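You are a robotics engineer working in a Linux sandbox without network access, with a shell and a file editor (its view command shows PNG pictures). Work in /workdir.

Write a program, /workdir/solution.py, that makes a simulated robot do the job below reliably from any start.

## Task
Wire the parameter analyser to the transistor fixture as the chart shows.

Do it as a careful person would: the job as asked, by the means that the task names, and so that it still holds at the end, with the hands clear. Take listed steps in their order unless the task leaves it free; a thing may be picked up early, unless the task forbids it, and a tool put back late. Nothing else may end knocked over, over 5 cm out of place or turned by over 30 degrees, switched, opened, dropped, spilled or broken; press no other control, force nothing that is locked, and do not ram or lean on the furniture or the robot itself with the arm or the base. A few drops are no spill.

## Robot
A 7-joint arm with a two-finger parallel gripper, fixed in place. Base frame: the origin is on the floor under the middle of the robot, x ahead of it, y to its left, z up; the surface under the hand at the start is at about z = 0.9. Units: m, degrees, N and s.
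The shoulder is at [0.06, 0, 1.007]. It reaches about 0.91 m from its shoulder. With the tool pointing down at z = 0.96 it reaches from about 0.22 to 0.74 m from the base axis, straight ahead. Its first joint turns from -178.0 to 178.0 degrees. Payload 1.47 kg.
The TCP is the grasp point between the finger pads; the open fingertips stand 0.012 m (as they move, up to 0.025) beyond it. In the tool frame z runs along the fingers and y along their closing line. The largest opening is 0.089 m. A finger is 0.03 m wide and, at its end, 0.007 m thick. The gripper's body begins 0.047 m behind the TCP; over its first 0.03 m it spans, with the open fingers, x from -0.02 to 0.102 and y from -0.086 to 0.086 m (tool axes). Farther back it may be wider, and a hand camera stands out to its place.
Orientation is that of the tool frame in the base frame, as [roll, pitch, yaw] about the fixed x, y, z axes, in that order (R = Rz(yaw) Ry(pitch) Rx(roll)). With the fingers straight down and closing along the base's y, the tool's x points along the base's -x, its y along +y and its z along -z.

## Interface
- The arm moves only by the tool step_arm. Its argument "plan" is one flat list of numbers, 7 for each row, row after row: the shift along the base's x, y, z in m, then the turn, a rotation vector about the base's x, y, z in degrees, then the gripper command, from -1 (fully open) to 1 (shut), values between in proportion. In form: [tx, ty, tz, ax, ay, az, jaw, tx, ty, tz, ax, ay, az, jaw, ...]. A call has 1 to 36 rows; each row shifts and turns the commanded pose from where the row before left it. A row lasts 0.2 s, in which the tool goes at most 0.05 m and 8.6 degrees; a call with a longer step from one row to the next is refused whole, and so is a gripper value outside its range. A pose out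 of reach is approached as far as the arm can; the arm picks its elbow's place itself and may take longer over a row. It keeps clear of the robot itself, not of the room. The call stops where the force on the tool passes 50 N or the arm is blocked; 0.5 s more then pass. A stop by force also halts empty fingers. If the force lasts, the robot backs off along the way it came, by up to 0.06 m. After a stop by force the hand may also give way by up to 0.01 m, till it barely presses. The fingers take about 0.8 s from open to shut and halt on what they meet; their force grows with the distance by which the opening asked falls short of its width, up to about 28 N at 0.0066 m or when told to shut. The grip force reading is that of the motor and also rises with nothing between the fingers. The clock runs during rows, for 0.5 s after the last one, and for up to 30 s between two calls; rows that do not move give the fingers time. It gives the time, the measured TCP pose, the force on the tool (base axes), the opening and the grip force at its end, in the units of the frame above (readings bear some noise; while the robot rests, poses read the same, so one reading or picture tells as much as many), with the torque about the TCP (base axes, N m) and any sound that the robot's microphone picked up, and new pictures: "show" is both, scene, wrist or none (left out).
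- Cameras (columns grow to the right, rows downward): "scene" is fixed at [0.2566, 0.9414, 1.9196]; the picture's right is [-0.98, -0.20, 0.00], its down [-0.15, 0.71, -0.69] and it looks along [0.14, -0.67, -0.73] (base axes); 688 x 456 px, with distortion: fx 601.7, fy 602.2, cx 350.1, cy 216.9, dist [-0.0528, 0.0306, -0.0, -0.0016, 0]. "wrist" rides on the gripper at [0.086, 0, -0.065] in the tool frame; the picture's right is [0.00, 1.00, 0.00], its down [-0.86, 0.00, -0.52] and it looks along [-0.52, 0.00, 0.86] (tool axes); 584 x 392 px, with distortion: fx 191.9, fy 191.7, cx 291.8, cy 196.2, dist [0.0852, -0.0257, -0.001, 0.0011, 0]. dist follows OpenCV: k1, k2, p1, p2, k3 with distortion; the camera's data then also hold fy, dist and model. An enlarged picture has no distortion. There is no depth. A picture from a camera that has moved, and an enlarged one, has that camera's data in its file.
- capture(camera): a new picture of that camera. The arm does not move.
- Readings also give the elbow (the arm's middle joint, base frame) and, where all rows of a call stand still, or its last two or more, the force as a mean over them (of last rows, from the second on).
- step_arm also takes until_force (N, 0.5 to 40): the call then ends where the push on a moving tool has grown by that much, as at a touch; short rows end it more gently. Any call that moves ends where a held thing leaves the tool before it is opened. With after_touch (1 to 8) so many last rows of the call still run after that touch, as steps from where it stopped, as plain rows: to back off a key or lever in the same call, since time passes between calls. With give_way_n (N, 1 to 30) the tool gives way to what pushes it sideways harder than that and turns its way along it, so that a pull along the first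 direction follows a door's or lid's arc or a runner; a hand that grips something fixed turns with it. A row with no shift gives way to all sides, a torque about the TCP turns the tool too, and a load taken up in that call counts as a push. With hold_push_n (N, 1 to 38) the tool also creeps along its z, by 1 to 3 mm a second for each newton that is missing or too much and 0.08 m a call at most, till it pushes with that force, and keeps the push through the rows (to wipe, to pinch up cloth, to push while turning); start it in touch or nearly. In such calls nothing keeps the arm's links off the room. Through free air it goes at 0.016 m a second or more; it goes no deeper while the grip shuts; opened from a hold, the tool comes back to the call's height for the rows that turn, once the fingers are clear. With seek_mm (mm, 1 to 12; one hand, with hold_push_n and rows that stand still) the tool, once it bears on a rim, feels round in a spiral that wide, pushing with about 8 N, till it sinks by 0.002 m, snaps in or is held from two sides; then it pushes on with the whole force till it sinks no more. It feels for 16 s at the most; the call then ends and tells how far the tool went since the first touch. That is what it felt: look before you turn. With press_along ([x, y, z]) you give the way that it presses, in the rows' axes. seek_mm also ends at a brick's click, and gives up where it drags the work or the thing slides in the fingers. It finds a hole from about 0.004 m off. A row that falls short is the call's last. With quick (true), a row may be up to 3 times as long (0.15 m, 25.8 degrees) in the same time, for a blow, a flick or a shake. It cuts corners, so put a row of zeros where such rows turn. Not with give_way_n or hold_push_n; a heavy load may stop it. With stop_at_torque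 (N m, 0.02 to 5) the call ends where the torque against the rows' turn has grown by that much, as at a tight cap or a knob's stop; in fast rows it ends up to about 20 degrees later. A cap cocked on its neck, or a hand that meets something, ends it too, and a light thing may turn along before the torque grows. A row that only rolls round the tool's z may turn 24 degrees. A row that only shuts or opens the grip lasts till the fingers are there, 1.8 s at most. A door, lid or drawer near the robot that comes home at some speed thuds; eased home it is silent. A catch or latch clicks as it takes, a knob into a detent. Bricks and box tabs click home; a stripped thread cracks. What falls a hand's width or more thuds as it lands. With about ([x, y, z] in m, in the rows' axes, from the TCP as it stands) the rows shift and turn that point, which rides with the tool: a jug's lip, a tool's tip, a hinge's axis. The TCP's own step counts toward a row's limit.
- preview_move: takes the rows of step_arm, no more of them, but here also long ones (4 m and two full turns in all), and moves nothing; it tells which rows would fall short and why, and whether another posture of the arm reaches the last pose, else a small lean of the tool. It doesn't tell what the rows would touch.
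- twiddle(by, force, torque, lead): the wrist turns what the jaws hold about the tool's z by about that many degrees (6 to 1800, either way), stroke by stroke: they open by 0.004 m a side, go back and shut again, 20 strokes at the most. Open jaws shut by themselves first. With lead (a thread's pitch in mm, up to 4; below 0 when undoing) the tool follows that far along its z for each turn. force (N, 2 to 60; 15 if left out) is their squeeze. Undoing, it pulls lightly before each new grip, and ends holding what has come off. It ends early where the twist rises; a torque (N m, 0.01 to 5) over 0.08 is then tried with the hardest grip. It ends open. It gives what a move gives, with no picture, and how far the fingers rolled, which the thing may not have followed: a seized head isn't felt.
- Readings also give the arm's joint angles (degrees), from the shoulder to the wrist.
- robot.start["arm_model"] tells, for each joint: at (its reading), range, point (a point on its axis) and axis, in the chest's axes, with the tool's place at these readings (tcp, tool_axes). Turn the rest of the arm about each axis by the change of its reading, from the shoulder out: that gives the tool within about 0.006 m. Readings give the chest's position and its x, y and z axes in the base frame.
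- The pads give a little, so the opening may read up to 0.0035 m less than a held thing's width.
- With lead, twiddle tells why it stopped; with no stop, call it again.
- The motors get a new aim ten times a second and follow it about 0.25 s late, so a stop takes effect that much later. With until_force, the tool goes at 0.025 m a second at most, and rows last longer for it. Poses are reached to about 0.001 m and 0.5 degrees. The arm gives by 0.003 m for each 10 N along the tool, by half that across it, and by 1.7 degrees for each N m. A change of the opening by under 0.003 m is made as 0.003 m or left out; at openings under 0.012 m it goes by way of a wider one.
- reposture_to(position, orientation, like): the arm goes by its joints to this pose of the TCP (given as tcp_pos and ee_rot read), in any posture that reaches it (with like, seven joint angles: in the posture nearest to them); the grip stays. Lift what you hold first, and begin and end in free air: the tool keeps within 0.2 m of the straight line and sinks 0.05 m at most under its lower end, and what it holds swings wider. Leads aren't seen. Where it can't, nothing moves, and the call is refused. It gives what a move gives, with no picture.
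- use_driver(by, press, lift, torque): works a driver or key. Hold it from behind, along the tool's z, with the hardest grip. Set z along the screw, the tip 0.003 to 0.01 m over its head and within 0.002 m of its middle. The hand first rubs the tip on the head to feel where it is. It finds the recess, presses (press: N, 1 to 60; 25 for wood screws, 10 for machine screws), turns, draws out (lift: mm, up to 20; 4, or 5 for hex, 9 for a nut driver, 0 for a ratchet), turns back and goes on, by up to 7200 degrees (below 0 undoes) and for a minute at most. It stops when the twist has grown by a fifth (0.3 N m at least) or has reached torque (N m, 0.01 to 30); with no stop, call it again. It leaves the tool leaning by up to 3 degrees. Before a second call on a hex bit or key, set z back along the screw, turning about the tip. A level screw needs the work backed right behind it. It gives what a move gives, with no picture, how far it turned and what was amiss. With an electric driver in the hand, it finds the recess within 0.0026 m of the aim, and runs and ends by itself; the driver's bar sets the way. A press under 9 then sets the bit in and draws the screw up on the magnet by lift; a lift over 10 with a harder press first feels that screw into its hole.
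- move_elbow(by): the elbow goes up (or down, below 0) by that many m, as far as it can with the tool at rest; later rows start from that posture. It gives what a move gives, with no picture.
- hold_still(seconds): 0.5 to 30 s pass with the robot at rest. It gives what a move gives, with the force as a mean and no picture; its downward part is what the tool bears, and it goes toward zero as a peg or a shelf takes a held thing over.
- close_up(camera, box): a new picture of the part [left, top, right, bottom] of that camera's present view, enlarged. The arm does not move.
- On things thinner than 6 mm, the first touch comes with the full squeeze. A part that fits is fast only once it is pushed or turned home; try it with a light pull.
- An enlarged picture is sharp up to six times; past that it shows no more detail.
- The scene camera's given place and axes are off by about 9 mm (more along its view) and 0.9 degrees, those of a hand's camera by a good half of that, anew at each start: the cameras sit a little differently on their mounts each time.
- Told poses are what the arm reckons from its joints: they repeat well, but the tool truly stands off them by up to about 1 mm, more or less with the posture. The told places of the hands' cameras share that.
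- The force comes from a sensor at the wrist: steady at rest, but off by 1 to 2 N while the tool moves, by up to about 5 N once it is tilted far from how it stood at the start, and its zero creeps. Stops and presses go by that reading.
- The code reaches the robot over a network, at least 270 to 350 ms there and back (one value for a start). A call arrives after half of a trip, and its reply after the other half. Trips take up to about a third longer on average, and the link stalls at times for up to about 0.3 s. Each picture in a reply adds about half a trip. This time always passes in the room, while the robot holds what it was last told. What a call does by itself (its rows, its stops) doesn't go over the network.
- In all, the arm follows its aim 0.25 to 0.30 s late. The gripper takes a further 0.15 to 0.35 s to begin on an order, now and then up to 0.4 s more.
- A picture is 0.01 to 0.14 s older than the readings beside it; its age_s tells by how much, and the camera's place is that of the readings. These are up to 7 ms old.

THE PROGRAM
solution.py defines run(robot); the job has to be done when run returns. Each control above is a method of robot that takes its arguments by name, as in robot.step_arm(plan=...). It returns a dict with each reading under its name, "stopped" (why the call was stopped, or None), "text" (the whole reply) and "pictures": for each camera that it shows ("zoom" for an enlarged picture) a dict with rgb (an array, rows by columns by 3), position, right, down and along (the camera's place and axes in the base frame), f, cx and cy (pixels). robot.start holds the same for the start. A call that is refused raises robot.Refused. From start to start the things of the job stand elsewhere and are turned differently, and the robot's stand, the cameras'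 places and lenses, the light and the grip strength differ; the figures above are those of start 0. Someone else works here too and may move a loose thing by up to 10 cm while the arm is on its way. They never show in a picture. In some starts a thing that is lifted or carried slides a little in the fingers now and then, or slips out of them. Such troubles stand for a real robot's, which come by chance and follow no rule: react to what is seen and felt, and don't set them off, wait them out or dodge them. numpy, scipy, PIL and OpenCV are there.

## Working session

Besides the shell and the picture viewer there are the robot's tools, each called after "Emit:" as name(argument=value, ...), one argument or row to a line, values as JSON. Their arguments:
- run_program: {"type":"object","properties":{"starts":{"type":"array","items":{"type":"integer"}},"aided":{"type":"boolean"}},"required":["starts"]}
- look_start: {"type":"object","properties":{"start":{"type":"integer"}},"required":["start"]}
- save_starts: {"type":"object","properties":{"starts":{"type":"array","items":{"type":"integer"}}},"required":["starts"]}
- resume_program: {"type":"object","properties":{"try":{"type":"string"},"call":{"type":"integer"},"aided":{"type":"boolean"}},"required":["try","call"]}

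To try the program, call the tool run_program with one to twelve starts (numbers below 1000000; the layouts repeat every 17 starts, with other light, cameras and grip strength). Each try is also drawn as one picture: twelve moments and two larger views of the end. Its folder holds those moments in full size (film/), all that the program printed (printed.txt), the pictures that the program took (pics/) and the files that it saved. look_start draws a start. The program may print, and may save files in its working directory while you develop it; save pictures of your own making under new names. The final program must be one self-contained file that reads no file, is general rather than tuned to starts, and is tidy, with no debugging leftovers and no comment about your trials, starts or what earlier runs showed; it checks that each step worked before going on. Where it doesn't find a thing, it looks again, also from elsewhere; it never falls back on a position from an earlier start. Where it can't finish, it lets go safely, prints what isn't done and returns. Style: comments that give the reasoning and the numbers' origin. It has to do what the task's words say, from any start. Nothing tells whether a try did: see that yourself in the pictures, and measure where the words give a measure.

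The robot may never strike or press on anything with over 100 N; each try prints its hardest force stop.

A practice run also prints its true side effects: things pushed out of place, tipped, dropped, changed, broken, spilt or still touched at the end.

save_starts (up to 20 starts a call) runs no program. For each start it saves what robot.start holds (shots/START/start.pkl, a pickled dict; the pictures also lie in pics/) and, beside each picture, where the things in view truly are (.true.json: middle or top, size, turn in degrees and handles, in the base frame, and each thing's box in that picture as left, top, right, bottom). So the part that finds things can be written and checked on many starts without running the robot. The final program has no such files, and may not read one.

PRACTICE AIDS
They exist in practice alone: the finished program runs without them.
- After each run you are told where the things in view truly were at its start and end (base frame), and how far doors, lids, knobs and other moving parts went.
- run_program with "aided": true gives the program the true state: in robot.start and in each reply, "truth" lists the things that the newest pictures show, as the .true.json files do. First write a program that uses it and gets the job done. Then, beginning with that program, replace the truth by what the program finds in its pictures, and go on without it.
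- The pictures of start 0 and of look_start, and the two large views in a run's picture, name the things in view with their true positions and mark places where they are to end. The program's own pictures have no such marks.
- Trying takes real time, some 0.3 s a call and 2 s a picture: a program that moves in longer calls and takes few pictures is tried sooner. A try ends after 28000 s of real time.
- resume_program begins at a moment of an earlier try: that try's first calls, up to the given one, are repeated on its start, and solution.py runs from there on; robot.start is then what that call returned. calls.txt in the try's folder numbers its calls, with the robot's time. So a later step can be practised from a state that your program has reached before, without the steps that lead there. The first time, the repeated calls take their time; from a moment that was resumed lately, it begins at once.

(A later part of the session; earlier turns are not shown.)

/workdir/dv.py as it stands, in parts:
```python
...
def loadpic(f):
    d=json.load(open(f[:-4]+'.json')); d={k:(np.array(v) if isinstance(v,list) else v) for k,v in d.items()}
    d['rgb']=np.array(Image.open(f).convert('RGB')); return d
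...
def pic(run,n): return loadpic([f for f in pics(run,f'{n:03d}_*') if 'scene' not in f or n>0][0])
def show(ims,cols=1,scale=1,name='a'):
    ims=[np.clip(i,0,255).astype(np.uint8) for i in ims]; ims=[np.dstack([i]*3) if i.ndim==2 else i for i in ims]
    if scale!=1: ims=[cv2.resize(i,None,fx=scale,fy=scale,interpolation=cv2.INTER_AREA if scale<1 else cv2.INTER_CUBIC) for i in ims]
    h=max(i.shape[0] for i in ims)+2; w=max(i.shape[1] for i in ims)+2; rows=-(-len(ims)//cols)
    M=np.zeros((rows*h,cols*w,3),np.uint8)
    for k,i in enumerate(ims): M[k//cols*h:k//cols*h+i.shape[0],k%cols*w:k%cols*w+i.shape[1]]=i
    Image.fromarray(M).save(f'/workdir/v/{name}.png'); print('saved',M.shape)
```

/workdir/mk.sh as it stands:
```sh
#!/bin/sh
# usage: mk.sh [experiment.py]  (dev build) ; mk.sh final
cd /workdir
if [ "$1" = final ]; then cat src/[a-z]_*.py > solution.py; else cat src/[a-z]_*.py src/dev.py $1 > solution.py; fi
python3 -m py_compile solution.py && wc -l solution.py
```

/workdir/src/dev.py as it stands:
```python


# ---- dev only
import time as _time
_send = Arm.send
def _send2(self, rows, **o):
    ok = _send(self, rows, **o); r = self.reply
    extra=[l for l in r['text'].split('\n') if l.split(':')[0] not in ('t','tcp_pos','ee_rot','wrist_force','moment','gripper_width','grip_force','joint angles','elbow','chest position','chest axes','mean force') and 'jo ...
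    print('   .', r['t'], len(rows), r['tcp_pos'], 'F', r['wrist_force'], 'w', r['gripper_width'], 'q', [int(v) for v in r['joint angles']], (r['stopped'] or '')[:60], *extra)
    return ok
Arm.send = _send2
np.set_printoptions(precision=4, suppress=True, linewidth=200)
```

Emit:
run_program(
  starts=[0,1,2,3,4,5,6,7,8,9,10,11],
)

```text
start 0: the program ran to its end; ended at 43 s after 22 calls; force stops 0; side effects: none; picture: runs/012_start0/film.png
truly, at the start (base frame, m): red lead middle [0.335, -0.083, 0.902]; red plug middle [0.328, 0.249, 0.906], turned 1.0 degrees; red plug middle [0.341, -0.415, 0.906], turned -179.0 degrees; orange lead middle [0.477, -0.117, 0.902]; orange plug middle [0.453, 0.214, 0.906], turned 4.0 degrees; orange plug middle [0.498, -0.448, 0.906], turned -176.0 degrees; blue lead middle [0.288, -0.068, 0.902]; blue plug middle [0.29, 0.265, 0.906], turned -1.0 degrees; blue plug middle [0.283, -0.399, 0.906], turned 179.0 degrees; green lead middle [0.396, 0.073, 0.903]; green plug middle [0.355, 0.392, 0.906], turned -11.0 degrees; green plug middle [0.422, -0.252, 0.906], turned -174.0 degrees; yellow lead middle [0.56, 0.053, 0.903]; yellow plug middle [0.582, 0.384, 0.906], turned -3.0 degrees; yellow plug middle [0.546, -0.276, 0.906], turned -178.0 degrees; black lead middle [0.384, -0.002, 0.902]
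truly, at the end (base frame, m): red lead middle [0.335, -0.083, 0.902]; red plug middle [0.328, 0.249, 0.906], turned 1.0 degrees; red plug middle [0.341, -0.415, 0.906], turned -179.0 degrees; orange lead middle [0.477, -0.117, 0.902]; orange plug middle [0.453, 0.214, 0.906], turned 4.0 degrees; orange plug middle [0.498, -0.448, 0.906], turned -176.0 degrees; blue lead middle [0.288, -0.068, 0.902]; blue plug middle [0.29, 0.265, 0.906], turned -1.0 degrees; blue plug middle [0.283, -0.399, 0.906], turned 179.0 degrees; green lead middle [0.396, 0.073, 0.903]; green plug middle [0.355, 0.392, 0.906], turned -11.0 degrees; green plug middle [0.422, -0.252, 0.906], turned -174.0 degrees; yellow lead middle [0.56, 0.053, 0.903]; yellow plug middle [0.582, 0.384, 0.906], turned -3.0 degrees; yellow plug middle [0.546, -0.276, 0.906], turned -178.0 degrees; black lead middle [0.384, -0.002, 0.902]
   . 1.9 1 [0.2753, -0.2469, 1.2415] F [-0.1, 0.0, 0.1] w 0.012 q [-31, -19, -12, 89, -4, 109, 135] 
   . 9.8 8 [0.6016, 0.1293, 1.1362] F [0.2, -0.2, -0.1] w 0.012 q [-1, -7, 16, 108, -7, 48, 19] 
   . 13.9 9 [0.5965, 0.0346, 1.1031] F [-0.2, 0.0, 0.1] w 0.012 q [6, 0, -22, 109, 59, 71, -102] 
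   . 18.1 9 [0.497, 0.1278, 1.0469] F [-0.9, -0.7, 0.2] w 0.012 q [130, -37, -83, 156, 43, -88, -44] 
   . 21.4 9 [0.4955, -0.2094, 1.0264] F [-1.0, -0.6, 0.1] w 0.012 q [48, -68, -80, 161, 2, -30, -69] 
   . 25.5 9 [0.6008, -0.1167, 1.0834] F [-0.9, 0.4, 0.3] w 0.012 q [38, 33, -42, 77, 144, -59, -95] 
   . 30.5 9 [0.6047, -0.2104, 1.1155] F [-0.1, 0.2, 0.3] w 0.012 q [-49, 60, 108, 46, 99, -91, -175] 
mount [-0.0017647406284674733, -0.0030892572592423053, 0.004988034944636632, -0.0014935390211275289, 0.0050669041165052175, 0.0006454352872899288]
boxes [[0.624162251292778, 0.1298901100988946, 0.9708317264858378, -0.02667689606864011, -0.0032256084534919628], [0.6247709445864706, -0.2099251718973908, 0.9557029824609814, -0.0267755433045241, -0.002338695908033139]] table 0.9007029824609813 az -0.14541951117527338
n 46 err mrad [0.7429 0.3917] [2.6237 1.34  ]
   . 34.3 7 [0.5049, -0.0411, 1.132] F [-0.7, -0.2, 0.4] w 0.012 q [-95, 68, 126, 160, 41, -68, -82]

start 1: the program ran to its end; ended at 41 s after 22 calls; force stops 0; side effects: none; picture: runs/012_start1/film.png
truly, at the start (base frame, m): red lead middle [0.335, -0.087, 0.902]; red plug middle [0.334, 0.245, 0.906], turned 0.0 degrees; red plug middle [0.335, -0.419, 0.906], turned -180.0 degrees; orange lead middle [0.545, 0.034, 0.902]; orange plug middle [0.537, 0.366, 0.906], turned 1.0 degrees; orange plug middle [0.55, -0.298, 0.906], turned -179.0 degrees; blue lead middle [0.289, 0.002, 0.902]; blue plug middle [0.299, 0.334, 0.906], turned -2.0 degrees; blue plug middle [0.275, -0.33, 0.906], turned 178.0 degrees; green lead middle [0.382, 0.055, 0.903]; green plug middle [0.396, 0.386, 0.906], turned -4.0 degrees; green plug middle [0.358, -0.274, 0.906], turned 174.0 degrees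; yellow lead middle [0.523, -0.065, 0.902]; yellow plug middle [0.524, 0.267, 0.906], turned 0.0 degrees; yellow plug middle [0.524, -0.397, 0.906], turned -180.0 degrees; black lead middle [0.402, -0.087, 0.902]
truly, at the end (base frame, m): red lead middle [0.335, -0.087, 0.902]; red plug middle [0.334, 0.245, 0.906], turned 0.0 degrees; red plug middle [0.335, -0.419, 0.906], turned -180.0 degrees; orange lead middle [0.545, 0.034, 0.902]; orange plug middle [0.537, 0.366, 0.906], turned 1.0 degrees; orange plug middle [0.55, -0.298, 0.906], turned -179.0 degrees; blue lead middle [0.289, 0.002, 0.902]; blue plug middle [0.299, 0.334, 0.906], turned -2.0 degrees; blue plug middle [0.275, -0.33, 0.906], turned 178.0 degrees; green lead middle [0.382, 0.055, 0.903]; green plug middle [0.396, 0.386, 0.906], turned -4.0 degrees; green plug middle [0.358, -0.274, 0.906], turned 174.0 degrees; yellow lead middle [0.523, -0.065, 0.902]; yellow plug middle [0.524, 0.267, 0.906], turned 0.0 degrees; yellow plug middle [0.524, -0.397, 0.906], turned -180.0 degrees; black lead middle [0.402, -0.087, 0.902]
   . 1.9 1 [0.3768, 0.1057, 1.2357] F [0.1, 0.1, 0.0] w 0.0115 q [77, -26, -37, 89, -16, 111, -142] 
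   . 8.9 8 [0.602, 0.1324, 1.1327] F [0.4, -0.6, 1.1] w 0.0115 q [0, -7, 15, 109, -8, 47, 19] 
   . 12.1 9 [0.5984, 0.0368, 1.1026] F [0.2, -0.2, 0.2] w 0.0115 q [6, 0, -22, 109, 60, 71, -102] 
   . 16.3 9 [0.4971, 0.1286, 1.0451] F [1.2, -0.8, 0.9] w 0.0115 q [130, -34, -84, 157, 43, -86, -41] 
   . 19.5 9 [0.4958, -0.2092, 1.0274] F [0.5, -0.5, 1.1] w 0.0115 q [48, -66, -81, 161, -1, -29, -65] 
   . 22.7 9 [0.6012, -0.1154, 1.0835] F [1.0, -0.6, 1.1] w 0.0115 q [38, 33, -42, 77, 145, -59, -96] 
   . 28.4 9 [0.6047, -0.2088, 1.1164] F [0.2, -0.1, 0.3] w 0.0115 q [-49, 59, 107, 47, 100, -91, -175] 
mount [0.0004818819098160324, -0.0031534603890216277, 0.002900536621848213, -0.0005781441503949973, 0.00014956372579052666, 0.002801711103552322]
boxes [[0.6245093746720143, 0.13070319455667923, 0.9705316288493021, -0.07213876729886556, -0.001921421904318796], [0.6245848853388203, -0.20935621099287577, 0.9555152106177783, -0.045483677531346176, -0.001901071497829622]] table 0.9005152106177783 az 0.1469109673253493
n 46 err mrad [0.6159 0.2333] [1.6358 0.778 ]
   . 32.0 7 [0.5047, -0.0393, 1.1336] F [1.0, -0.6, 1.0] w 0.0115 q [-96, 67, 127, 160, 41, -67, -81]

start 2: the program ran to its end; ended at 42 s after 22 calls; force stops 0; side effects: none; picture: runs/012_start2/film.png
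truly, at the start (base frame, m): red lead middle [0.384, 0.093, 0.902]; red plug middle [0.388, 0.425, 0.906], turned -1.0 degrees; red plug middle [0.381, -0.239, 0.906], turned 179.0 degrees; orange lead middle [0.502, 0.058, 0.902]; orange plug middle [0.496, 0.39, 0.906], turned 1.0 degrees; orange plug middle [0.506, -0.274, 0.906], turned -179.0 degrees; blue lead middle [0.338, -0.003, 0.902]; blue plug middle [0.336, 0.329, 0.906], turned 0.0 degrees; blue plug middle [0.337, -0.335, 0.906], turned -180.0 degrees; green lead middle [0.428, 0.169, 0.903]; green plug middle [0.39, 0.499, 0.906], turned 7.0 degrees; green plug middle [0.487, -0.157, 0.907], turned -163.0 degrees; yellow lead middle [0.595, 0.023, 0.903]; yellow plug middle [0.581, 0.354, 0.906], turned 3.0 degrees; yellow plug middle [0.602, -0.309, 0.906], turned -179.0 degrees; black lead middle [0.448, 0.053, 0.902]
truly, at the end (base frame, m): red lead middle [0.384, 0.093, 0.902]; red plug middle [0.388, 0.425, 0.906], turned -1.0 degrees; red plug middle [0.381, -0.239, 0.906], turned 179.0 degrees; orange lead middle [0.502, 0.058, 0.902]; orange plug middle [0.496, 0.39, 0.906], turned 1.0 degrees; orange plug middle [0.506, -0.274, 0.906], turned -179.0 degrees; blue lead middle [0.338, -0.003, 0.902]; blue plug middle [0.336, 0.329, 0.906], turned 0.0 degrees; blue plug middle [0.337, -0.335, 0.906], turned -180.0 degrees; green lead middle [0.428, 0.169, 0.903]; green plug middle [0.39, 0.499, 0.906], turned 7.0 degrees; green plug middle [0.487, -0.157, 0.907], turned -163.0 degrees; yellow lead middle [0.595, 0.023, 0.903]; yellow plug middle [0.581, 0.354, 0.906], turned 3.0 degrees; yellow plug middle [0.602, -0.309, 0.906], turned -179.0 degrees; black lead middle [0.448, 0.053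, 0.902]
   . 2.0 1 [0.3202, -0.004, 1.2695] F [0.0, 0.1, 0.1] w 0.0116 q [-84, -43, 32, 87, 27, 128, 138] 
   . 9.8 10 [0.6572, 0.2277, 1.1279] F [-2.2, -0.5, -0.5] w 0.0116 q [2, 11, 25, 88, -23, 54, 36] 
   . 13.3 9 [0.65, 0.1353, 1.0959] F [-0.8, -2.6, 0.4] w 0.0116 q [-20, 7, 20, 105, 60, 56, -95] 
   . 18.6 9 [0.5472, 0.2341, 1.0405] F [-3.9, 1.1, -2.2] w 0.0116 q [-63, -39, 104, 143, 51, -36, 7] 
   . 22.9 9 [0.5409, -0.0957, 1.0282] F [-3.9, 1.4, -2.5] w 0.0116 q [-98, 13, 78, 160, -18, -60, -7] 
   . 27.2 9 [0.6474, -0.007, 1.0832] F [-2.2, 4.2, -2.4] w 0.0116 q [-101, -68, 79, 100, 25, 56, 53] 
   . 30.8 9 [0.6479, -0.101, 1.1158] F [-2.1, -0.4, -1.1] w 0.0116 q [-106, -7, 91, 103, 18, 46, -20] 
mount [-0.0024849382857284425, 0.00018943913831822394, -0.0032658319375818002, -0.0015027639400939294, -0.0024005643271875314, -0.0007684462446591268]
boxes [[0.6757083243789666, 0.22954799419276609, 0.9707144591960618, -0.13743827974373643, -0.0019995188510556505], [0.6680499682507753, -0.10050419595870613, 0.955510563384737, -2.9538754146593065, 2.9501809150709246e-05]] table 0.900510563384737 az -1.5470290294585571
n 45 err mrad [0.5581 0.2462] [1.4082 0.968 ]
   . 35.1 7 [0.5513, 0.0671, 1.1334] F [-4.3, 1.4, -2.3] w 0.0116 q [-63, -74, 66, 145, 144, 30, -83]

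start 3: the program ran to its end; ended at 38 s after 22 calls; force stops 0; side effects: none; picture: runs/012_start3/film.png
truly, at the start (base frame, m): red lead middle [0.386, -0.027, 0.902]; red plug middle [0.376, 0.305, 0.906], turned 2.0 degrees; red plug middle [0.396, -0.359, 0.906], turned -178.0 degrees; orange lead middle [0.571, 0.04, 0.902]; orange plug middle [0.624, 0.366, 0.906], turned -8.0 degrees; orange plug middle [0.507, -0.284, 0.906], turned 170.0 degrees; blue lead middle [0.344, -0.002, 0.902]; blue plug middle [0.345, 0.33, 0.906], turned 0.0 degrees; blue plug middle [0.339, -0.333, 0.906], turned 180.0 degrees; green lead middle [0.46, -0.006, 0.903]; green plug middle [0.46, 0.324, 0.906], turned 0.0 degrees; green plug middle [0.457, -0.332, 0.906], turned -168.0 degrees; yellow lead middle [0.586, -0.061, 0.903]; yellow plug middle [0.587, 0.27, 0.907], turned 4.0 degrees; yellow plug middle [0.581, -0.392, 0.906], turned 179.0 degrees; black lead middle [0.454, -0.121, 0.902]
truly, at the end (base frame, m): red lead middle [0.386, -0.027, 0.902]; red plug middle [0.376, 0.305, 0.906], turned 2.0 degrees; red plug middle [0.396, -0.359, 0.906], turned -178.0 degrees; orange lead middle [0.571, 0.04, 0.902]; orange plug middle [0.624, 0.366, 0.906], turned -8.0 degrees; orange plug middle [0.507, -0.284, 0.906], turned 170.0 degrees; blue lead middle [0.344, -0.002, 0.902]; blue plug middle [0.345, 0.33, 0.906], turned 0.0 degrees; blue plug middle [0.339, -0.333, 0.906], turned 180.0 degrees; green lead middle [0.46, -0.006, 0.903]; green plug middle [0.46, 0.324, 0.906], turned 0.0 degrees; green plug middle [0.457, -0.332, 0.906], turned -168.0 degrees; yellow lead middle [0.586, -0.061, 0.903]; yellow plug middle [0.587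, 0.27, 0.907], turned 4.0 degrees; yellow plug middle [0.581, -0.392, 0.906], turned 179.0 degrees; black lead middle [0.454, -0.121, 0.902]
   . 1.9 1 [0.391, 0.0276, 1.1724] F [0.0, 0.0, 0.1] w 0.012 q [-81, -49, 43, 103, 34, 113, 144] 
   . 9.4 9 [0.6563, 0.1288, 1.1409] F [0.5, 0.3, -0.1] w 0.012 q [0, 3, 14, 96, -11, 50, 19] 
   . 12.8 9 [0.6467, 0.0314, 1.1088] F [0.7, 0.2, -0.4] w 0.012 q [-13, 9, -1, 98, 59, 71, -99] 
   . 18.0 9 [0.5473, 0.1288, 1.0524] F [1.0, 0.3, 0.3] w 0.012 q [-42, 12, 78, 151, 40, -68, -26] 
   . 21.3 9 [0.5399, -0.205, 1.0271] F [0.8, 0.0, 0.3] w 0.012 q [-118, 49, 85, 153, -23, -37, -37] 
   . 24.8 9 [0.6456, -0.1122, 1.0844] F [-0.1, 0.3, 0.7] w 0.012 q [-111, -79, 73, 106, 48, 51, 31] 
   . 28.1 9 [0.65, -0.2063, 1.1162] F [1.2, 0.3, 0.3] w 0.012 q [-137, -26, 97, 92, 49, 62, -48] 
mount [-0.006909493564894184, -0.0021733978147049794, 0.00897588041566428, -0.010350648134374302, 0.005991551064120981, 0.004275238498272481]
boxes [[0.6738093066348879, 0.13171854238017017, 0.9711331620824991, -0.020582288047931434, -0.003456010152830167], [0.6693760861463924, -0.20530616472238128, 0.9558147138806937, -0.7490895989381259, -0.00028458320088822753]] table 0.9008147138806937 az -0.2984047256145835
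n 46 err mrad [0.3693 0.3392] [1.0328 1.3769]
   . 30.9 7 [0.55, -0.0374, 1.1333] F [1.0, 0.3, -0.1] w 0.012 q [-64, -53, 52, 148, 144, 38, -109]

start 4: the program ran to its end; ended at 44 s after 22 calls; force stops 0; side effects: none; picture: runs/012_start4/film.png
truly, at the start (base frame, m): red lead middle [0.411, 0.132, 0.902]; red plug middle [0.429, 0.464, 0.906], turned -1.0 degrees; red plug middle [0.39, -0.199, 0.906], turned 178.0 degrees; orange lead middle [0.546, 0.149, 0.903]; orange plug middle [0.573, 0.478, 0.906], turned -6.0 degrees; orange plug middle [0.503, -0.178, 0.906], turned 173.0 degrees; blue lead middle [0.344, 0.029, 0.902]; blue plug middle [0.322, 0.357, 0.906], turned 5.0 degrees; blue plug middle [0.372, -0.294, 0.906], turned 170.0 degrees; green lead middle [0.528, -0.017, 0.902]; green plug middle [0.522, 0.315, 0.906], turned 1.0 degrees; green plug middle [0.534, -0.348, 0.906], turned -179.0 degrees; yellow lead middle [0.599, 0.155, 0.902]; yellow plug middle [0.632, 0.485, 0.906], turned -5.0 degrees; yellow plug middle [0.57, -0.175, 0.906], turned 174.0 degrees; black lead middle [0.374, 0.042, 0.903]
truly, at the end (base frame, m): red lead middle [0.411, 0.132, 0.902]; red plug middle [0.429, 0.464, 0.906], turned -1.0 degrees; red plug middle [0.39, -0.199, 0.906], turned 178.0 degrees; orange lead middle [0.546, 0.149, 0.903]; orange plug middle [0.573, 0.478, 0.906], turned -6.0 degrees; orange plug middle [0.503, -0.178, 0.906], turned 173.0 degrees; blue lead middle [0.344, 0.029, 0.902]; blue plug middle [0.322, 0.357, 0.906], turned 5.0 degrees; blue plug middle [0.372, -0.294, 0.906], turned 170.0 degrees; green lead middle [0.528, -0.017, 0.902]; green plug middle [0.522, 0.315, 0.906],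 turned 1.0 degrees; green plug middle [0.534, -0.348, 0.906], turned -179.0 degrees; yellow lead middle [0.599, 0.155, 0.902]; yellow plug middle [0.632, 0.485, 0.906], turned -5.0 degrees; yellow plug middle [0.57, -0.175, 0.906], turned 174.0 degrees; black lead middle [0.374, 0.042, 0.903]
   . 1.9 1 [0.3037, 0.3496, 1.1699] F [-0.2, -0.1, -0.1] w 0.012 q [54, -6, 0, 90, 0, 96, -125] 
   . 10.0 10 [0.6604, 0.2249, 1.1314] F [0.3, -0.7, 0.1] w 0.012 q [1, 11, 25, 88, -21, 53, 32] 
   . 14.0 9 [0.6569, 0.1341, 1.1032] F [0.6, -0.6, -0.1] w 0.012 q [-22, 9, 22, 101, 57, 58, -93] 
   . 19.0 9 [0.5484, 0.2262, 1.0483] F [0.8, -2.0, 0.2] w 0.012 q [-69, -27, 109, 144, 47, -45, 0] 
   . 23.0 9 [0.5451, -0.1188, 1.0283] F [0.9, -1.8, 0.5] w 0.012 q [-92, 13, 64, 156, -31, -60, -1] 
   . 27.0 9 [0.6471, -0.0241, 1.0843] F [-0.5, -1.3, -0.2] w 0.012 q [-100, -66, 80, 104, 24, 50, 51] 
   . 30.5 9 [0.652, -0.118, 1.1169] F [0.4, -0.7, -0.1] w 0.012 q [-120, -7, 102, 101, 21, 48, -26] 
mount [-0.0005468452670177438, 0.0031041219221139417, 0.00562715509923295, 0.00011068585117467904, -0.010904555506140414, -0.002649428794705359]
boxes [[0.6751506120946046, 0.23095332883959177, 0.9700038909841614, 0.16479829943969118, -0.00278586769396364], [0.671585964227881, -0.11758184978256579, 0.9560781407915404, 1.5981763824727309, -0.00035811835552579423]] table 0.9000038909841614 az 1.0473060890405408
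n 45 err mrad [0.8284 0.2726] [2.0282 1.1976]
   . 34.2 7 [0.5527, 0.0545, 1.1347] F [1.1, -2.1, 0.2] w 0.012 q [-156, 13, 172, 156, 20, -51, -13]

start 5: the program ran to its end; ended at 44 s after 22 calls; force stops 0; side effects: none; picture: runs/012_start5/film.png
truly, at the start (base frame, m): red lead middle [0.329, 0.01, 0.903]; red plug middle [0.327, 0.339, 0.906], turned 3.0 degrees; red plug middle [0.323, -0.317, 0.906], turned 179.0 degrees; orange lead middle [0.384, 0.127, 0.903]; orange plug middle [0.318, 0.452, 0.906], turned 11.0 degrees; orange plug middle [0.445, -0.198, 0.906], turned -168.0 degrees; blue lead middle [0.335, 0.111, 0.903]; blue plug middle [0.386, 0.438, 0.906], turned -8.0 degrees; blue plug middle [0.292, -0.218, 0.906], turned 172.0 degrees; green lead middle [0.423, -0.053, 0.902]; green plug middle [0.424, 0.279, 0.906], turned -1.0 degrees; green plug middle [0.422, -0.385, 0.906], turned 180.0 degrees; yellow lead middle [0.522, -0.043, 0.904]; yellow plug middle [0.525, 0.287, 0.906], turned -11.0 degrees; yellow plug middle [0.535, -0.375, 0.906], turned -179.0 degrees; black lead middle [0.384, 0.103, 0.903]
truly, at the end (base frame, m): red lead middle [0.329, 0.01, 0.903]; red plug middle [0.327, 0.339, 0.906], turned 3.0 degrees; red plug middle [0.323, -0.317, 0.906], turned 179.0 degrees; orange lead middle [0.384, 0.127, 0.903]; orange plug middle [0.318, 0.452, 0.906], turned 11.0 degrees; orange plug middle [0.445, -0.198, 0.906], turned -168.0 degrees; blue lead middle [0.335, 0.111, 0.903]; blue plug middle [0.386, 0.438, 0.906], turned -8.0 degrees; blue plug middle [0.292, -0.218, 0.906], turned 172.0 degrees; green lead middle [0.423, -0.053, 0.902]; green plug middle [0.424, 0.279, 0.906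], turned -1.0 degrees; green plug middle [0.422, -0.385, 0.906], turned 180.0 degrees; yellow lead middle [0.522, -0.043, 0.904]; yellow plug middle [0.525, 0.287, 0.906], turned -11.0 degrees; yellow plug middle [0.535, -0.375, 0.906], turned -179.0 degrees; black lead middle [0.384, 0.103, 0.903]
   . 1.7 1 [0.3506, 0.1746, 1.2469] F [0.0, 0.3, -0.1] w 0.0119 q [70, -19, -27, 85, -9, 111, -139] 
   . 9.6 8 [0.6101, 0.1784, 1.1327] F [-0.6, -1.3, 1.4] w 0.0119 q [0, -2, 21, 104, -11, 49, 25] 
   . 13.7 9 [0.6045, 0.086, 1.0973] F [-1.1, -2.2, 0.1] w 0.0119 q [2, 0, -11, 111, 61, 66, -100] 
   . 18.3 9 [0.4974, 0.1769, 1.0411] F [-0.2, -4.0, 2.3] w 0.0119 q [147, -39, -92, 149, 44, -94, -45] 
   . 21.7 9 [0.4984, -0.1662, 1.0283] F [0.0, -3.9, 2.0] w 0.0119 q [52, -62, -81, 165, -3, -37, -60] 
   . 25.1 9 [0.6017, -0.0716, 1.0828] F [2.0, -1.4, 2.3] w 0.0119 q [42, 35, -42, 75, 145, -62, -94] 
   . 30.0 9 [0.6054, -0.1654, 1.1149] F [-0.6, -1.6, 1.0] w 0.0119 q [-53, 46, 84, 56, 127, -77, -173] 
mount [0.00041472526955522803, 0.0011985214470700786, -0.0009502102375919679, -0.006355044665259291, 0.00563274629303581, -0.008336453171136366]
boxes [[0.6254806634966502, 0.17977755518983862, 0.9706106864120582, -0.09230746284053398, -0.002745737782842275], [0.6258964978203114, -0.1655073856955819, 0.9556227046298124, 3.2276487189615883, -0.0006248897095016227]] table 0.9006106864120582 az 0.9375941298384272
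n 45 err mrad [0.5783 0.4345] [1.5548 1.6616]
   . 34.1 7 [0.5058, 0.0032, 1.1323] F [-0.1, -4.5, 2.3] w 0.0119 q [-100, 49, 128, 162, 37, -64, -60]

start 6: the program ran to its end; ended at 45 s after 24 calls; force stops 0; side effects: none; picture: runs/012_start6/film.png
truly, at the start (base frame, m): red lead middle [0.23, 0.327, 0.902]; red plug middle [-0.004, 0.563, 0.906], turned 45.0 degrees; red plug middle [0.463, 0.092, 0.906], turned -135.0 degrees; orange lead middle [0.393, 0.333, 0.902]; orange plug middle [0.158, 0.568, 0.906], turned 52.0 degrees; orange plug middle [0.625, 0.096, 0.906], turned -134.0 degrees; blue lead middle [0.236, 0.242, 0.902]; blue plug middle [0.01, 0.485, 0.906], turned 43.0 degrees; blue plug middle [0.46, -0.003, 0.906], turned -137.0 degrees; green lead middle [0.313, 0.37, 0.903]; green plug middle [0.08, 0.606, 0.907], turned 47.0 degrees; green plug middle [0.539, 0.127, 0.906], turned -137.0 degrees; yellow lead middle [0.4, 0.417, 0.902]; yellow plug middle [0.168, 0.655, 0.906], turned 44.0 degrees; yellow plug middle [0.634, 0.181, 0.906], turned -136.0 degrees; black lead middle [0.244, 0.414, 0.902]
truly, at the end (base frame, m): red lead middle [0.23, 0.327, 0.902]; red plug middle [-0.004, 0.563, 0.906], turned 45.0 degrees; red plug middle [0.463, 0.092, 0.906], turned -135.0 degrees; orange lead middle [0.393, 0.333, 0.902]; orange plug middle [0.158, 0.568, 0.906], turned 52.0 degrees; orange plug middle [0.625, 0.096, 0.906], turned -134.0 degrees; blue lead middle [0.236, 0.242, 0.902]; blue plug middle [0.01, 0.485, 0.906], turned 43.0 degrees; blue plug middle [0.46, -0.003, 0.906], turned -137.0 degrees; green lead middle [0.313, 0.37, 0.903]; green plug middle [0.08, 0.606, 0.907], turned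 47.0 degrees; green plug middle [0.539, 0.127, 0.906], turned -137.0 degrees; yellow lead middle [0.4, 0.417, 0.902]; yellow plug middle [0.168, 0.655, 0.906], turned 44.0 degrees; yellow plug middle [0.634, 0.181, 0.906], turned -136.0 degrees; black lead middle [0.244, 0.414, 0.902]
   . 1.7 1 [0.1407, 0.3654, 1.2353] F [0.0, 0.1, 0.0] w 0.0124 q [76, -11, 0, 83, 0, 107, -102] 
   . 12.5 9 [0.333, 0.5938, 1.1401] F [0.0, 0.0, -0.2] w 0.0124 q [46, 14, 26, 82, -23, 56, 34] 
   . 16.5 9 [0.3971, 0.5252, 1.105] F [-0.1, -0.2, 0.2] w 0.0124 q [14, 12, 32, 98, 54, 56, -91] 
   . 21.2 9 [0.2602, 0.5133, 1.0492] F [-0.1, -0.1, 0.0] w 0.0124 q [33, 27, 62, 133, 49, -77, -40] 
   . 25.3 9 [0.4942, 0.2593, 1.0258] F [0.0, 0.0, -0.1] w 0.0124 q [-30, 10, 47, 155, -30, -61, 2] 
   . 29.4 9 [0.5023, 0.3985, 1.0839] F [0.0, 0.1, -0.1] w 0.0124 q [50, 56, 40, 36, 91, -95, -90] 
   . 32.9 9 [0.5695, 0.3364, 1.1131] F [0.1, -0.2, -0.2] w 0.0124 q [20, 51, 68, 25, 123, -83, -176]  out of reach, approached as far as the arm can: row 9 (row 9: joint 7 at its end (1 is at the shoulder); short by 0.004 m and 3.0 degrees)
mount [0.0039036229422332223, 0.0015927959836201419, 0.008012074953457241, -0.0020978194942978525, 7.046650609362972e-05, 0.003914810860458347]
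boxes [[0.34991575206584546, 0.6042295514466833, 0.9710073180827099, 45.048711767397116, -0.0009403438455433287], [0.5867373290343543, 0.3479384048803652, 0.9550463432629869, 44.41991518847071, -0.0017591034148567654]] table 0.9000463432629868 az 44.782469405737594
n 46 err mrad [1.3342 0.3467] [4.0372 0.9606]
   . 36.4 7 [0.3788, 0.3939, 1.1314] F [0.0, 0.0, 0.0] w 0.0124 q [-37, 28, 112, 149, 35, -66, -43]

start 7: the program ran to its end; ended at 41 s after 22 calls; force stops 0; side effects: none; picture: runs/012_start7/film.png
truly, at the start (base frame, m): red lead middle [0.401, -0.018, 0.902]; red plug middle [0.408, 0.314, 0.906], turned -1.0 degrees; red plug middle [0.395, -0.35, 0.906], turned 179.0 degrees; orange lead middle [0.476, -0.001, 0.905]; orange plug middle [0.494, 0.32, 0.906], turned -23.0 degrees; orange plug middle [0.462, -0.327, 0.906], turned -179.0 degrees; blue lead middle [0.354, 0.055, 0.903]; blue plug middle [0.364, 0.386, 0.909], turned 6.0 degrees; blue plug middle [0.341, -0.276, 0.906], turned 178.0 degrees; green lead middle [0.495, 0.104, 0.903]; green plug middle [0.512, 0.433, 0.906], turned 1.0 degrees; green plug middle [0.488, -0.226, 0.906], turned -179.0 degrees; yellow lead middle [0.58, 0.066, 0.902]; yellow plug middle [0.576, 0.398, 0.906], turned 1.0 degrees; yellow plug middle [0.587, -0.266, 0.906], turned -179.0 degrees; black lead middle [0.354, 0.128, 0.903]
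truly, at the end (base frame, m): red lead middle [0.401, -0.018, 0.902]; red plug middle [0.408, 0.314, 0.906], turned -1.0 degrees; red plug middle [0.395, -0.35, 0.906], turned 179.0 degrees; orange lead middle [0.476, -0.001, 0.905]; orange plug middle [0.494, 0.32, 0.906], turned -23.0 degrees; orange plug middle [0.462, -0.327, 0.906], turned -179.0 degrees; blue lead middle [0.354, 0.055, 0.903]; blue plug middle [0.364, 0.386, 0.909], turned 6.0 degrees; blue plug middle [0.341, -0.276, 0.906], turned 178.0 degrees; green lead middle [0.495, 0.104, 0.903]; green plug middle [0.512, 0.433, 0.906], turned 1.0 degrees; green plug middle [0.488, -0.226, 0.906], turned -179.0 degrees; yellow lead middle [0.58, 0.066, 0.902]; yellow plug middle [0.576, 0.398, 0.906], turned 1.0 degrees; yellow plug middle [0.587, -0.266, 0.906], turned -179.0 degrees; black lead middle [0.354, 0.128, 0.903]
   . 2.0 1 [0.3165, 0.0498, 1.2483] F [-0.3, 0.3, 0.3] w 0.0123 q [73, -39, -28, 94, -20, 119, -139] 
   . 10.3 10 [0.6535, 0.2266, 1.1315] F [-0.2, 0.0, -0.1] w 0.0123 q [2, 10, 24, 89, -21, 54, 34] 
   . 14.4 9 [0.6479, 0.1324, 1.0964] F [0.0, 0.3, -0.3] w 0.0123 q [-18, 7, 17, 104, 59, 58, -95] 
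   . 19.7 9 [0.5479, 0.2289, 1.0401] F [0.3, 0.1, -0.2] w 0.0123 q [-65, -36, 105, 145, 45, -40, 9] 
   . 23.1 9 [0.5463, -0.1186, 1.027] F [-0.1, 0.0, 0.0] w 0.0123 q [-142, -21, 108, 152, -36, -75, 28] 
   . 26.4 9 [0.6502, -0.0267, 1.0819] F [-0.3, -0.1, 0.1] w 0.0123 q [-100, -62, 83, 104, 17, 49, 56] 
   . 29.9 9 [0.6542, -0.1205, 1.1151] F [-0.1, 0.2, -0.1] w 0.0123 q [-123, -8, 105, 101, 22, 47, -26] 
mount [-0.0029153934433643314, -0.004180893671411048, -0.002913778566960461, -0.0061269921691956, 0.0069658298173473744, -0.0003512567377295483]
boxes [[0.6749977612901944, 0.22885519692607592, 0.9702729003680878, -0.07418341713779367, -0.00228740254468965], [0.6718578630539861, -0.11940476463510233, 0.9550307213756454, 0.8984162918357336, 0.00042761342851412466]] table 0.9000307213756453 az 0.014366244285736981
n 46 err mrad [0.978 0.406] [2.2456 1.1866]
   . 33.6 7 [0.5546, 0.0529, 1.1335] F [0.3, 0.2, 0.2] w 0.0123 q [-64, -71, 64, 146, 146, 33, -88]

start 8: the program ran to its end; ended at 41 s after 22 calls; force stops 0; side effects: none; picture: runs/012_start8/film.png
truly, at the start (base frame, m): red lead middle [0.415, 0.163, 0.902]; red plug middle [0.455, 0.493, 0.906], turned -8.0 degrees; red plug middle [0.386, -0.167, 0.906], turned 173.0 degrees; orange lead middle [0.487, 0.0, 0.902]; orange plug middle [0.51, 0.317, 0.906], turned -31.0 degrees; orange plug middle [0.474, -0.328, 0.906], turned 176.0 degrees; blue lead middle [0.374, -0.015, 0.902]; blue plug middle [0.398, 0.315, 0.906], turned -4.0 degrees; blue plug middle [0.351, -0.345, 0.906], turned 177.0 degrees; green lead middle [0.495, 0.168, 0.903]; green plug middle [0.55, 0.495, 0.906], turned -8.0 degrees; green plug middle [0.452, -0.159, 0.906], turned 171.0 degrees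; yellow lead middle [0.591, 0.017, 0.902]; yellow plug middle [0.588, 0.349, 0.906], turned 1.0 degrees; yellow plug middle [0.596, -0.315, 0.906], turned -179.0 degrees; black lead middle [0.343, 0.129, 0.902]
truly, at the end (base frame, m): red lead middle [0.415, 0.163, 0.902]; red plug middle [0.455, 0.493, 0.906], turned -8.0 degrees; red plug middle [0.386, -0.167, 0.906], turned 173.0 degrees; orange lead middle [0.487, 0.0, 0.902]; orange plug middle [0.51, 0.317, 0.906], turned -31.0 degrees; orange plug middle [0.474, -0.328, 0.906], turned 176.0 degrees; blue lead middle [0.374, -0.015, 0.902]; blue plug middle [0.398, 0.315, 0.906], turned -4.0 degrees; blue plug middle [0.351, -0.345, 0.906], turned 177.0 degrees; green lead middle [0.495, 0.168, 0.903]; green plug middle [0.55, 0.495, 0.906], turned -8.0 degrees; green plug middle [0.452, -0.159, 0.906], turned 171.0 degrees; yellow lead middle [0.591, 0.017, 0.902]; yellow plug middle [0.588, 0.349, 0.906], turned 1.0 degrees; yellow plug middle [0.596, -0.315, 0.906], turned -179.0 degrees; black lead middle [0.343, 0.129, 0.902]
   . 1.8 1 [0.3617, -0.1506, 1.2621] F [0.0, -0.1, 0.1] w 0.0122 q [-38, -15, 8, 81, 2, 113, 150] 
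   . 10.4 10 [0.6601, 0.2307, 1.1498] F [0.1, 0.4, -0.6] w 0.0122 q [3, 13, 26, 82, -23, 59, 37] 
   . 13.8 9 [0.6488, 0.1378, 1.1147] F [0.2, 0.9, -0.6] w 0.0122 q [-19, 5, 19, 103, 59, 56, -91] 
   . 18.8 9 [0.5498, 0.2303, 1.0575] F [0.4, 1.1, -1.7] w 0.0122 q [-65, -32, 106, 140, 57, -39, -3] 
   . 22.9 9 [0.5506, -0.1139, 1.0402] F [0.4, 1.1, -1.1] w 0.0122 q [-73, 4, 47, 156, -26, -60, 6] 
   . 26.4 9 [0.6575, -0.0244, 1.0964] F [0.5, 0.5, -0.3] w 0.0122 q [-107, -77, 73, 96, 38, 61, 45] 
   . 30.0 9 [0.6551, -0.1129, 1.1169] F [-0.1, 0.4, -0.5] w 0.0122 q [-115, -25, 88, 99, 43, 56, -35] 
mount [-0.0017709968121608012, 0.0036056686775703816, 0.014798876909907149, -0.0033129094747189045, 0.008834068119680509, -0.0036881871383779652]
boxes [[0.674665118976311, 0.22998592001168724, 0.9711305634773539, -0.04375388034613096, -0.0029754881869161996], [0.6742265351152607, -0.11523127542394108, 0.9561625054961987, -3.3800965818724658, -0.0016887547228533395]] table 0.9011305634773539 az -2.2075928930843123
n 36 err mrad [0.3425 0.2149] [0.8039 0.6579]
   . 33.5 7 [0.5541, 0.0636, 1.133] F [0.7, 0.8, -1.4] w 0.0122 q [-62, -70, 66, 143, 145, 27, -87]

start 9: the program ran to its end; ended at 43 s after 22 calls; force stops 0; side effects: none; picture: runs/012_start9/film.png
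truly, at the start (base frame, m): red lead middle [0.404, -0.11, 0.903]; red plug middle [0.39, 0.217, 0.906], turned -7.0 degrees; red plug middle [0.415, -0.438, 0.906], turned -169.0 degrees; orange lead middle [0.469, 0.076, 0.902]; orange plug middle [0.468, 0.408, 0.906], turned 0.0 degrees; orange plug middle [0.468, -0.256, 0.906], turned 180.0 degrees; blue lead middle [0.285, -0.101, 0.902]; blue plug middle [0.282, 0.231, 0.906], turned 0.0 degrees; blue plug middle [0.286, -0.433, 0.906], turned -180.0 degrees; green lead middle [0.383, -0.004, 0.904]; green plug middle [0.334, 0.324, 0.906], turned 9.0 degrees; green plug middle [0.429, -0.333, 0.906], turned -175.0 degrees; yellow lead middle [0.538, 0.015, 0.902]; yellow plug middle [0.541, 0.347, 0.906], turned 0.0 degrees; yellow plug middle [0.538, -0.317, 0.906], turned 180.0 degrees; black lead middle [0.397, 0.022, 0.902]
truly, at the end (base frame, m): red lead middle [0.404, -0.11, 0.903]; red plug middle [0.39, 0.217, 0.906], turned -7.0 degrees; red plug middle [0.415, -0.438, 0.906], turned -169.0 degrees; orange lead middle [0.469, 0.076, 0.902]; orange plug middle [0.468, 0.408, 0.906], turned 0.0 degrees; orange plug middle [0.468, -0.256, 0.906], turned 180.0 degrees; blue lead middle [0.285, -0.101, 0.902]; blue plug middle [0.282, 0.231, 0.906], turned 0.0 degrees; blue plug middle [0.286, -0.433, 0.906], turned -180.0 degrees; green lead middle [0.383, -0.004, 0.904]; green plug middle [0.334, 0.324, 0.906], turned 9.0 degrees; green plug middle [0.429, -0.333, 0.906], turned -175.0 degrees; yellow lead middle [0.538, 0.015, 0.902]; yellow plug middle [0.541, 0.347, 0.906], turned 0.0 degrees; yellow plug middle [0.538, -0.317, 0.906], turned 180.0 degrees; black lead middle [0.397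, 0.022, 0.902]
   . 1.8 1 [0.4897, 0.0242, 1.1718] F [0.1, -0.1, 0.2] w 0.0116 q [104, -39, -63, 86, -36, 108, -146] 
   . 9.1 8 [0.6077, 0.133, 1.1332] F [0.2, -0.4, -0.5] w 0.0116 q [-1, -5, 16, 107, -8, 48, 19] 
   . 13.2 9 [0.5987, 0.0383, 1.0987] F [0.3, -0.5, 0.1] w 0.0116 q [4, 0, -19, 110, 60, 70, -102] 
   . 17.6 9 [0.4973, 0.1287, 1.0415] F [0.1, -0.2, 0.0] w 0.0116 q [132, -41, -85, 156, 41, -91, -47] 
   . 21.6 9 [0.4973, -0.2103, 1.0281] F [-0.1, -0.1, -0.3] w 0.0116 q [48, -66, -81, 161, -1, -29, -66] 
   . 25.8 9 [0.6009, -0.1182, 1.0825] F [0.2, 0.1, -0.1] w 0.0116 q [38, 33, -42, 77, 144, -58, -96] 
   . 30.7 9 [0.6049, -0.2095, 1.1139] F [0.3, 0.8, 0.1] w 0.0116 q [-50, 60, 109, 47, 98, -92, -175] 
mount [0.0026806803589509405, -0.0023636969738580825, 0.0015654564871183671, -0.010247217624179114, 0.0015887037887681488, 0.0014029848244842124]
boxes [[0.6245156993692922, 0.12989705314445749, 0.9710341821434183, -0.07397677811002493, -0.0013546196781597966], [0.6247535431671051, -0.20980808863135117, 0.9556612382444064, -0.04496000405323386, 0.00010790018881786127]] table 0.9006612382444064 az 0.14616143461428768
n 46 err mrad [0.5474 0.3379] [1.3645 1.044 ]
   . 33.8 7 [0.5039, -0.041, 1.1313] F [0.3, -0.5, -0.9] w 0.0116 q [-94, 71, 126, 160, 41, -69, -85]

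start 10: the program ran to its end; ended at 42 s after 22 calls; force stops 0; side effects: none; picture: runs/012_start10/film.png
truly, at the start (base frame, m): red lead middle [0.317, 0.044, 0.903]; red plug middle [0.28, 0.374, 0.906], turned 6.0 degrees; red plug middle [0.351, -0.286, 0.906], turned -176.0 degrees; orange lead middle [0.435, -0.097, 0.902]; orange plug middle [0.441, 0.234, 0.906], turned -1.0 degrees; orange plug middle [0.425, -0.429, 0.906], turned 179.0 degrees; blue lead middle [0.331, -0.005, 0.902]; blue plug middle [0.342, 0.315, 0.906], turned 4.0 degrees; blue plug middle [0.307, -0.322, 0.906], turned -172.0 degrees; green lead middle [0.408, 0.008, 0.903]; green plug middle [0.406, 0.339, 0.906], turned 2.0 degrees; green plug middle [0.373, -0.322, 0.907], turned 168.0 degrees; yellow lead middle [0.597, -0.082, 0.902]; yellow plug middle [0.541, 0.245, 0.906], turned 10.0 degrees; yellow plug middle [0.656, -0.409, 0.907], turned -170.0 degrees; black lead middle [0.384, -0.097, 0.902]
truly, at the end (base frame, m): red lead middle [0.317, 0.044, 0.903]; red plug middle [0.28, 0.374, 0.906], turned 6.0 degrees; red plug middle [0.351, -0.286, 0.906], turned -176.0 degrees; orange lead middle [0.435, -0.097, 0.902]; orange plug middle [0.441, 0.234, 0.906], turned -1.0 degrees; orange plug middle [0.425, -0.429, 0.906], turned 179.0 degrees; blue lead middle [0.331, -0.005, 0.902]; blue plug middle [0.342, 0.315, 0.906], turned 4.0 degrees; blue plug middle [0.307, -0.322, 0.906], turned -172.0 degrees; green lead middle [0.408, 0.008, 0.903]; green plug middle [0.406, 0.339, 0.906], turned 2.0 degrees; green plug middle [0.373, -0.322, 0.907], turned 168.0 degrees; yellow lead middle [0.597, -0.082, 0.902]; yellow plug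 middle [0.541, 0.245, 0.906], turned 10.0 degrees; yellow plug middle [0.656, -0.409, 0.907], turned -170.0 degrees; black lead middle [0.384, -0.097, 0.902]
   . 1.9 1 [0.2795, -0.2914, 1.2058] F [0.0, 0.1, 0.0] w 0.0116 q [-52, -15, 0, 93, 0, 102, 127] 
   . 9.5 8 [0.6083, 0.1309, 1.1331] F [0.3, -0.5, -0.3] w 0.0116 q [0, -5, 15, 107, -7, 48, 18] 
   . 13.6 9 [0.6043, 0.0369, 1.0996] F [0.2, -1.0, -0.1] w 0.0116 q [2, 2, -18, 108, 60, 72, -102] 
   . 18.2 9 [0.4993, 0.1283, 1.0433] F [2.1, -0.7, -0.3] w 0.0116 q [131, -41, -84, 156, 41, -90, -47] 
   . 21.4 9 [0.4868, -0.1969, 1.0289] F [1.9, -0.6, 0.0] w 0.0116 q [46, -68, -78, 164, 3, -30, -70] 
   . 24.9 9 [0.5913, -0.1039, 1.0829] F [2.5, -0.3, -0.1] w 0.0116 q [43, 32, -46, 81, 144, -58, -94] 
   . 29.8 9 [0.594, -0.197, 1.1158] F [0.7, -1.1, -0.5] w 0.0116 q [-57, 49, 89, 55, 123, -80, -175] 
mount [0.0028804925709327495, -0.00041804295149290815, -0.00013976036039957255, -0.00633585988185077, -0.0004873491655123638, 0.0028209248858874305]
boxes [[0.6268195009155463, 0.12900623569712205, 0.9714326512187517, -0.2267822819573243, 0.001108076389437991], [0.6139678835750377, -0.19632404800536943, 0.9565694851699885, 1.0210452089766704, -7.982599904682482e-05]] table 0.9014326512187516 az 0.46252665024031697
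n 45 err mrad [0.5656 0.2816] [1.5246 1.1837]
   . 33.1 7 [0.4998, -0.0338, 1.1334] F [1.9, -0.7, -0.1] w 0.0116 q [-105, 58, 129, 163, 38, -60, -69]

start 11: the program ran to its end; ended at 44 s after 22 calls; force stops 0; side effects: none; picture: runs/012_start11/film.png
truly, at the start (base frame, m): red lead middle [0.374, 0.103, 0.902]; red plug middle [0.386, 0.435, 0.906], turned -2.0 degrees; red plug middle [0.362, -0.229, 0.906], turned 178.0 degrees; orange lead middle [0.499, -0.032, 0.902]; orange plug middle [0.494, 0.298, 0.906], turned -7.0 degrees; orange plug middle [0.503, -0.363, 0.906], turned -179.0 degrees; blue lead middle [0.332, 0.026, 0.902]; blue plug middle [0.329, 0.358, 0.906], turned 0.0 degrees; blue plug middle [0.332, -0.306, 0.906], turned -180.0 degrees; green lead middle [0.489, 0.058, 0.904]; green plug middle [0.477, 0.387, 0.906], turned -1.0 degrees; green plug middle [0.477, -0.269, 0.906], turned 180.0 degrees; yellow lead middle [0.631, -0.056, 0.902]; yellow plug middle [0.597, 0.274, 0.906], turned 6.0 degrees; yellow plug middle [0.668, -0.386, 0.906], turned -174.0 degrees; black lead middle [0.481, 0.111, 0.904]
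truly, at the end (base frame, m): red lead middle [0.374, 0.103, 0.902]; red plug middle [0.386, 0.435, 0.906], turned -2.0 degrees; red plug middle [0.362, -0.229, 0.906], turned 178.0 degrees; orange lead middle [0.499, -0.032, 0.902]; orange plug middle [0.494, 0.298, 0.906], turned -7.0 degrees; orange plug middle [0.503, -0.363, 0.906], turned -179.0 degrees; blue lead middle [0.332, 0.026, 0.902]; blue plug middle [0.329, 0.358, 0.906], turned 0.0 degrees; blue plug middle [0.332, -0.306, 0.906], turned -180.0 degrees; green lead middle [0.489, 0.058, 0.904]; green plug middle [0.477, 0.387, 0.906], turned -1.0 degrees; green plug middle [0.477, -0.269, 0.906], turned 180.0 degrees; yellow lead middle [0.631, -0.056, 0.902]; yellow plug middle [0.597, 0.274, 0.906], turned 6.0 degrees; yellow plug middle [0.668, -0.386, 0.906], turned -174.0 degrees; black lead middle [0.481, 0.111, 0.904]
   . 1.8 1 [0.3141, -0.0632, 1.2758] F [0.1, -0.1, 0.0] w 0.0124 q [-42, -27, 15, 87, 7, 118, 155] 
   . 10.4 9 [0.6603, 0.1809, 1.1273] F [-0.3, -0.4, -0.6] w 0.012 q [1, 7, 19, 93, -16, 50, 27] 
   . 14.6 9 [0.6589, 0.0847, 1.095] F [-2.6, -0.9, -0.1] w 0.012 q [-18, 10, 11, 99, 58, 64, -97] 
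   . 20.7 9 [0.5469, 0.1786, 1.0422] F [-0.8, -1.4, -1.0] w 0.012 q [-71, -21, 107, 150, 39, -51, 2] 
   . 24.2 9 [0.5364, -0.1431, 1.0276] F [-1.0, -1.7, -1.1] w 0.012 q [-89, 12, 55, 155, -38, -60, 3] 
   . 27.6 9 [0.6399, -0.0486, 1.0837] F [1.5, -0.4, -0.9] w 0.012 q [-100, -64, 80, 107, 23, 47, 49] 
   . 31.0 9 [0.645, -0.1428, 1.1148] F [-0.9, -0.9, -0.7] w 0.012 q [-92, 9, 81, 102, -3, 45, -12] 
mount [-0.001300849614201472, 0.006087751603755845, -0.0016851830271359736, 0.0007093484398265631, -0.002325888629689449, 0.008665103911904318]
boxes [[0.6750751675481294, 0.18120165743696134, 0.9704754286660119, -0.05713584811822607, -0.001626896748324371], [0.6645681132050196, -0.1416296271552689, 0.9557876145001395, 0.6313863488654836, 0.00028355714370303844]] table 0.9004754286660119 az 0.9143934269344507
n 45 err mrad [0.475  0.2695] [1.8089 0.9134]
   . 34.4 7 [0.549, 0.0184, 1.1331] F [-1.3, -1.1, -1.3] w 0.012 q [-167, 15, 173, 158, 7, -49, -6]
```

```bash
cd /workdir
ls runs/012_start0/pics | grep png | tr '\n' ' '; python3 -c "
from dv import *
fs=sorted(glob.glob('runs/012_start0/pics/*.png'))
ims=[loadpic(f)['rgb'] for f in fs[2:]]
print([i.shape for i in ims])
show([ims[k] for k in (1,6,7,8,10,11)],3,0.9)"
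```

```text
000_scene.png 000_wrist.png 004_wrist.png 006_zoom.png 009_zoom.png 011_zoom.png 014_zoom.png 016_zoom.png 019_zoom.png 021_wrist.png 022_zoom.png 025_wrist.png 026_zoom.png 027_zoom.png [(392, 584, 3), (391, 584, 3), (391, 584, 3), (391, 584, 3), (391, 584, 3), (391, 584, 3), (391, 584, 3), (392, 584, 3), (391, 584, 3), (392, 584, 3), (391, 584, 3), (391, 584, 3)]
saved (710, 1584, 3)
```

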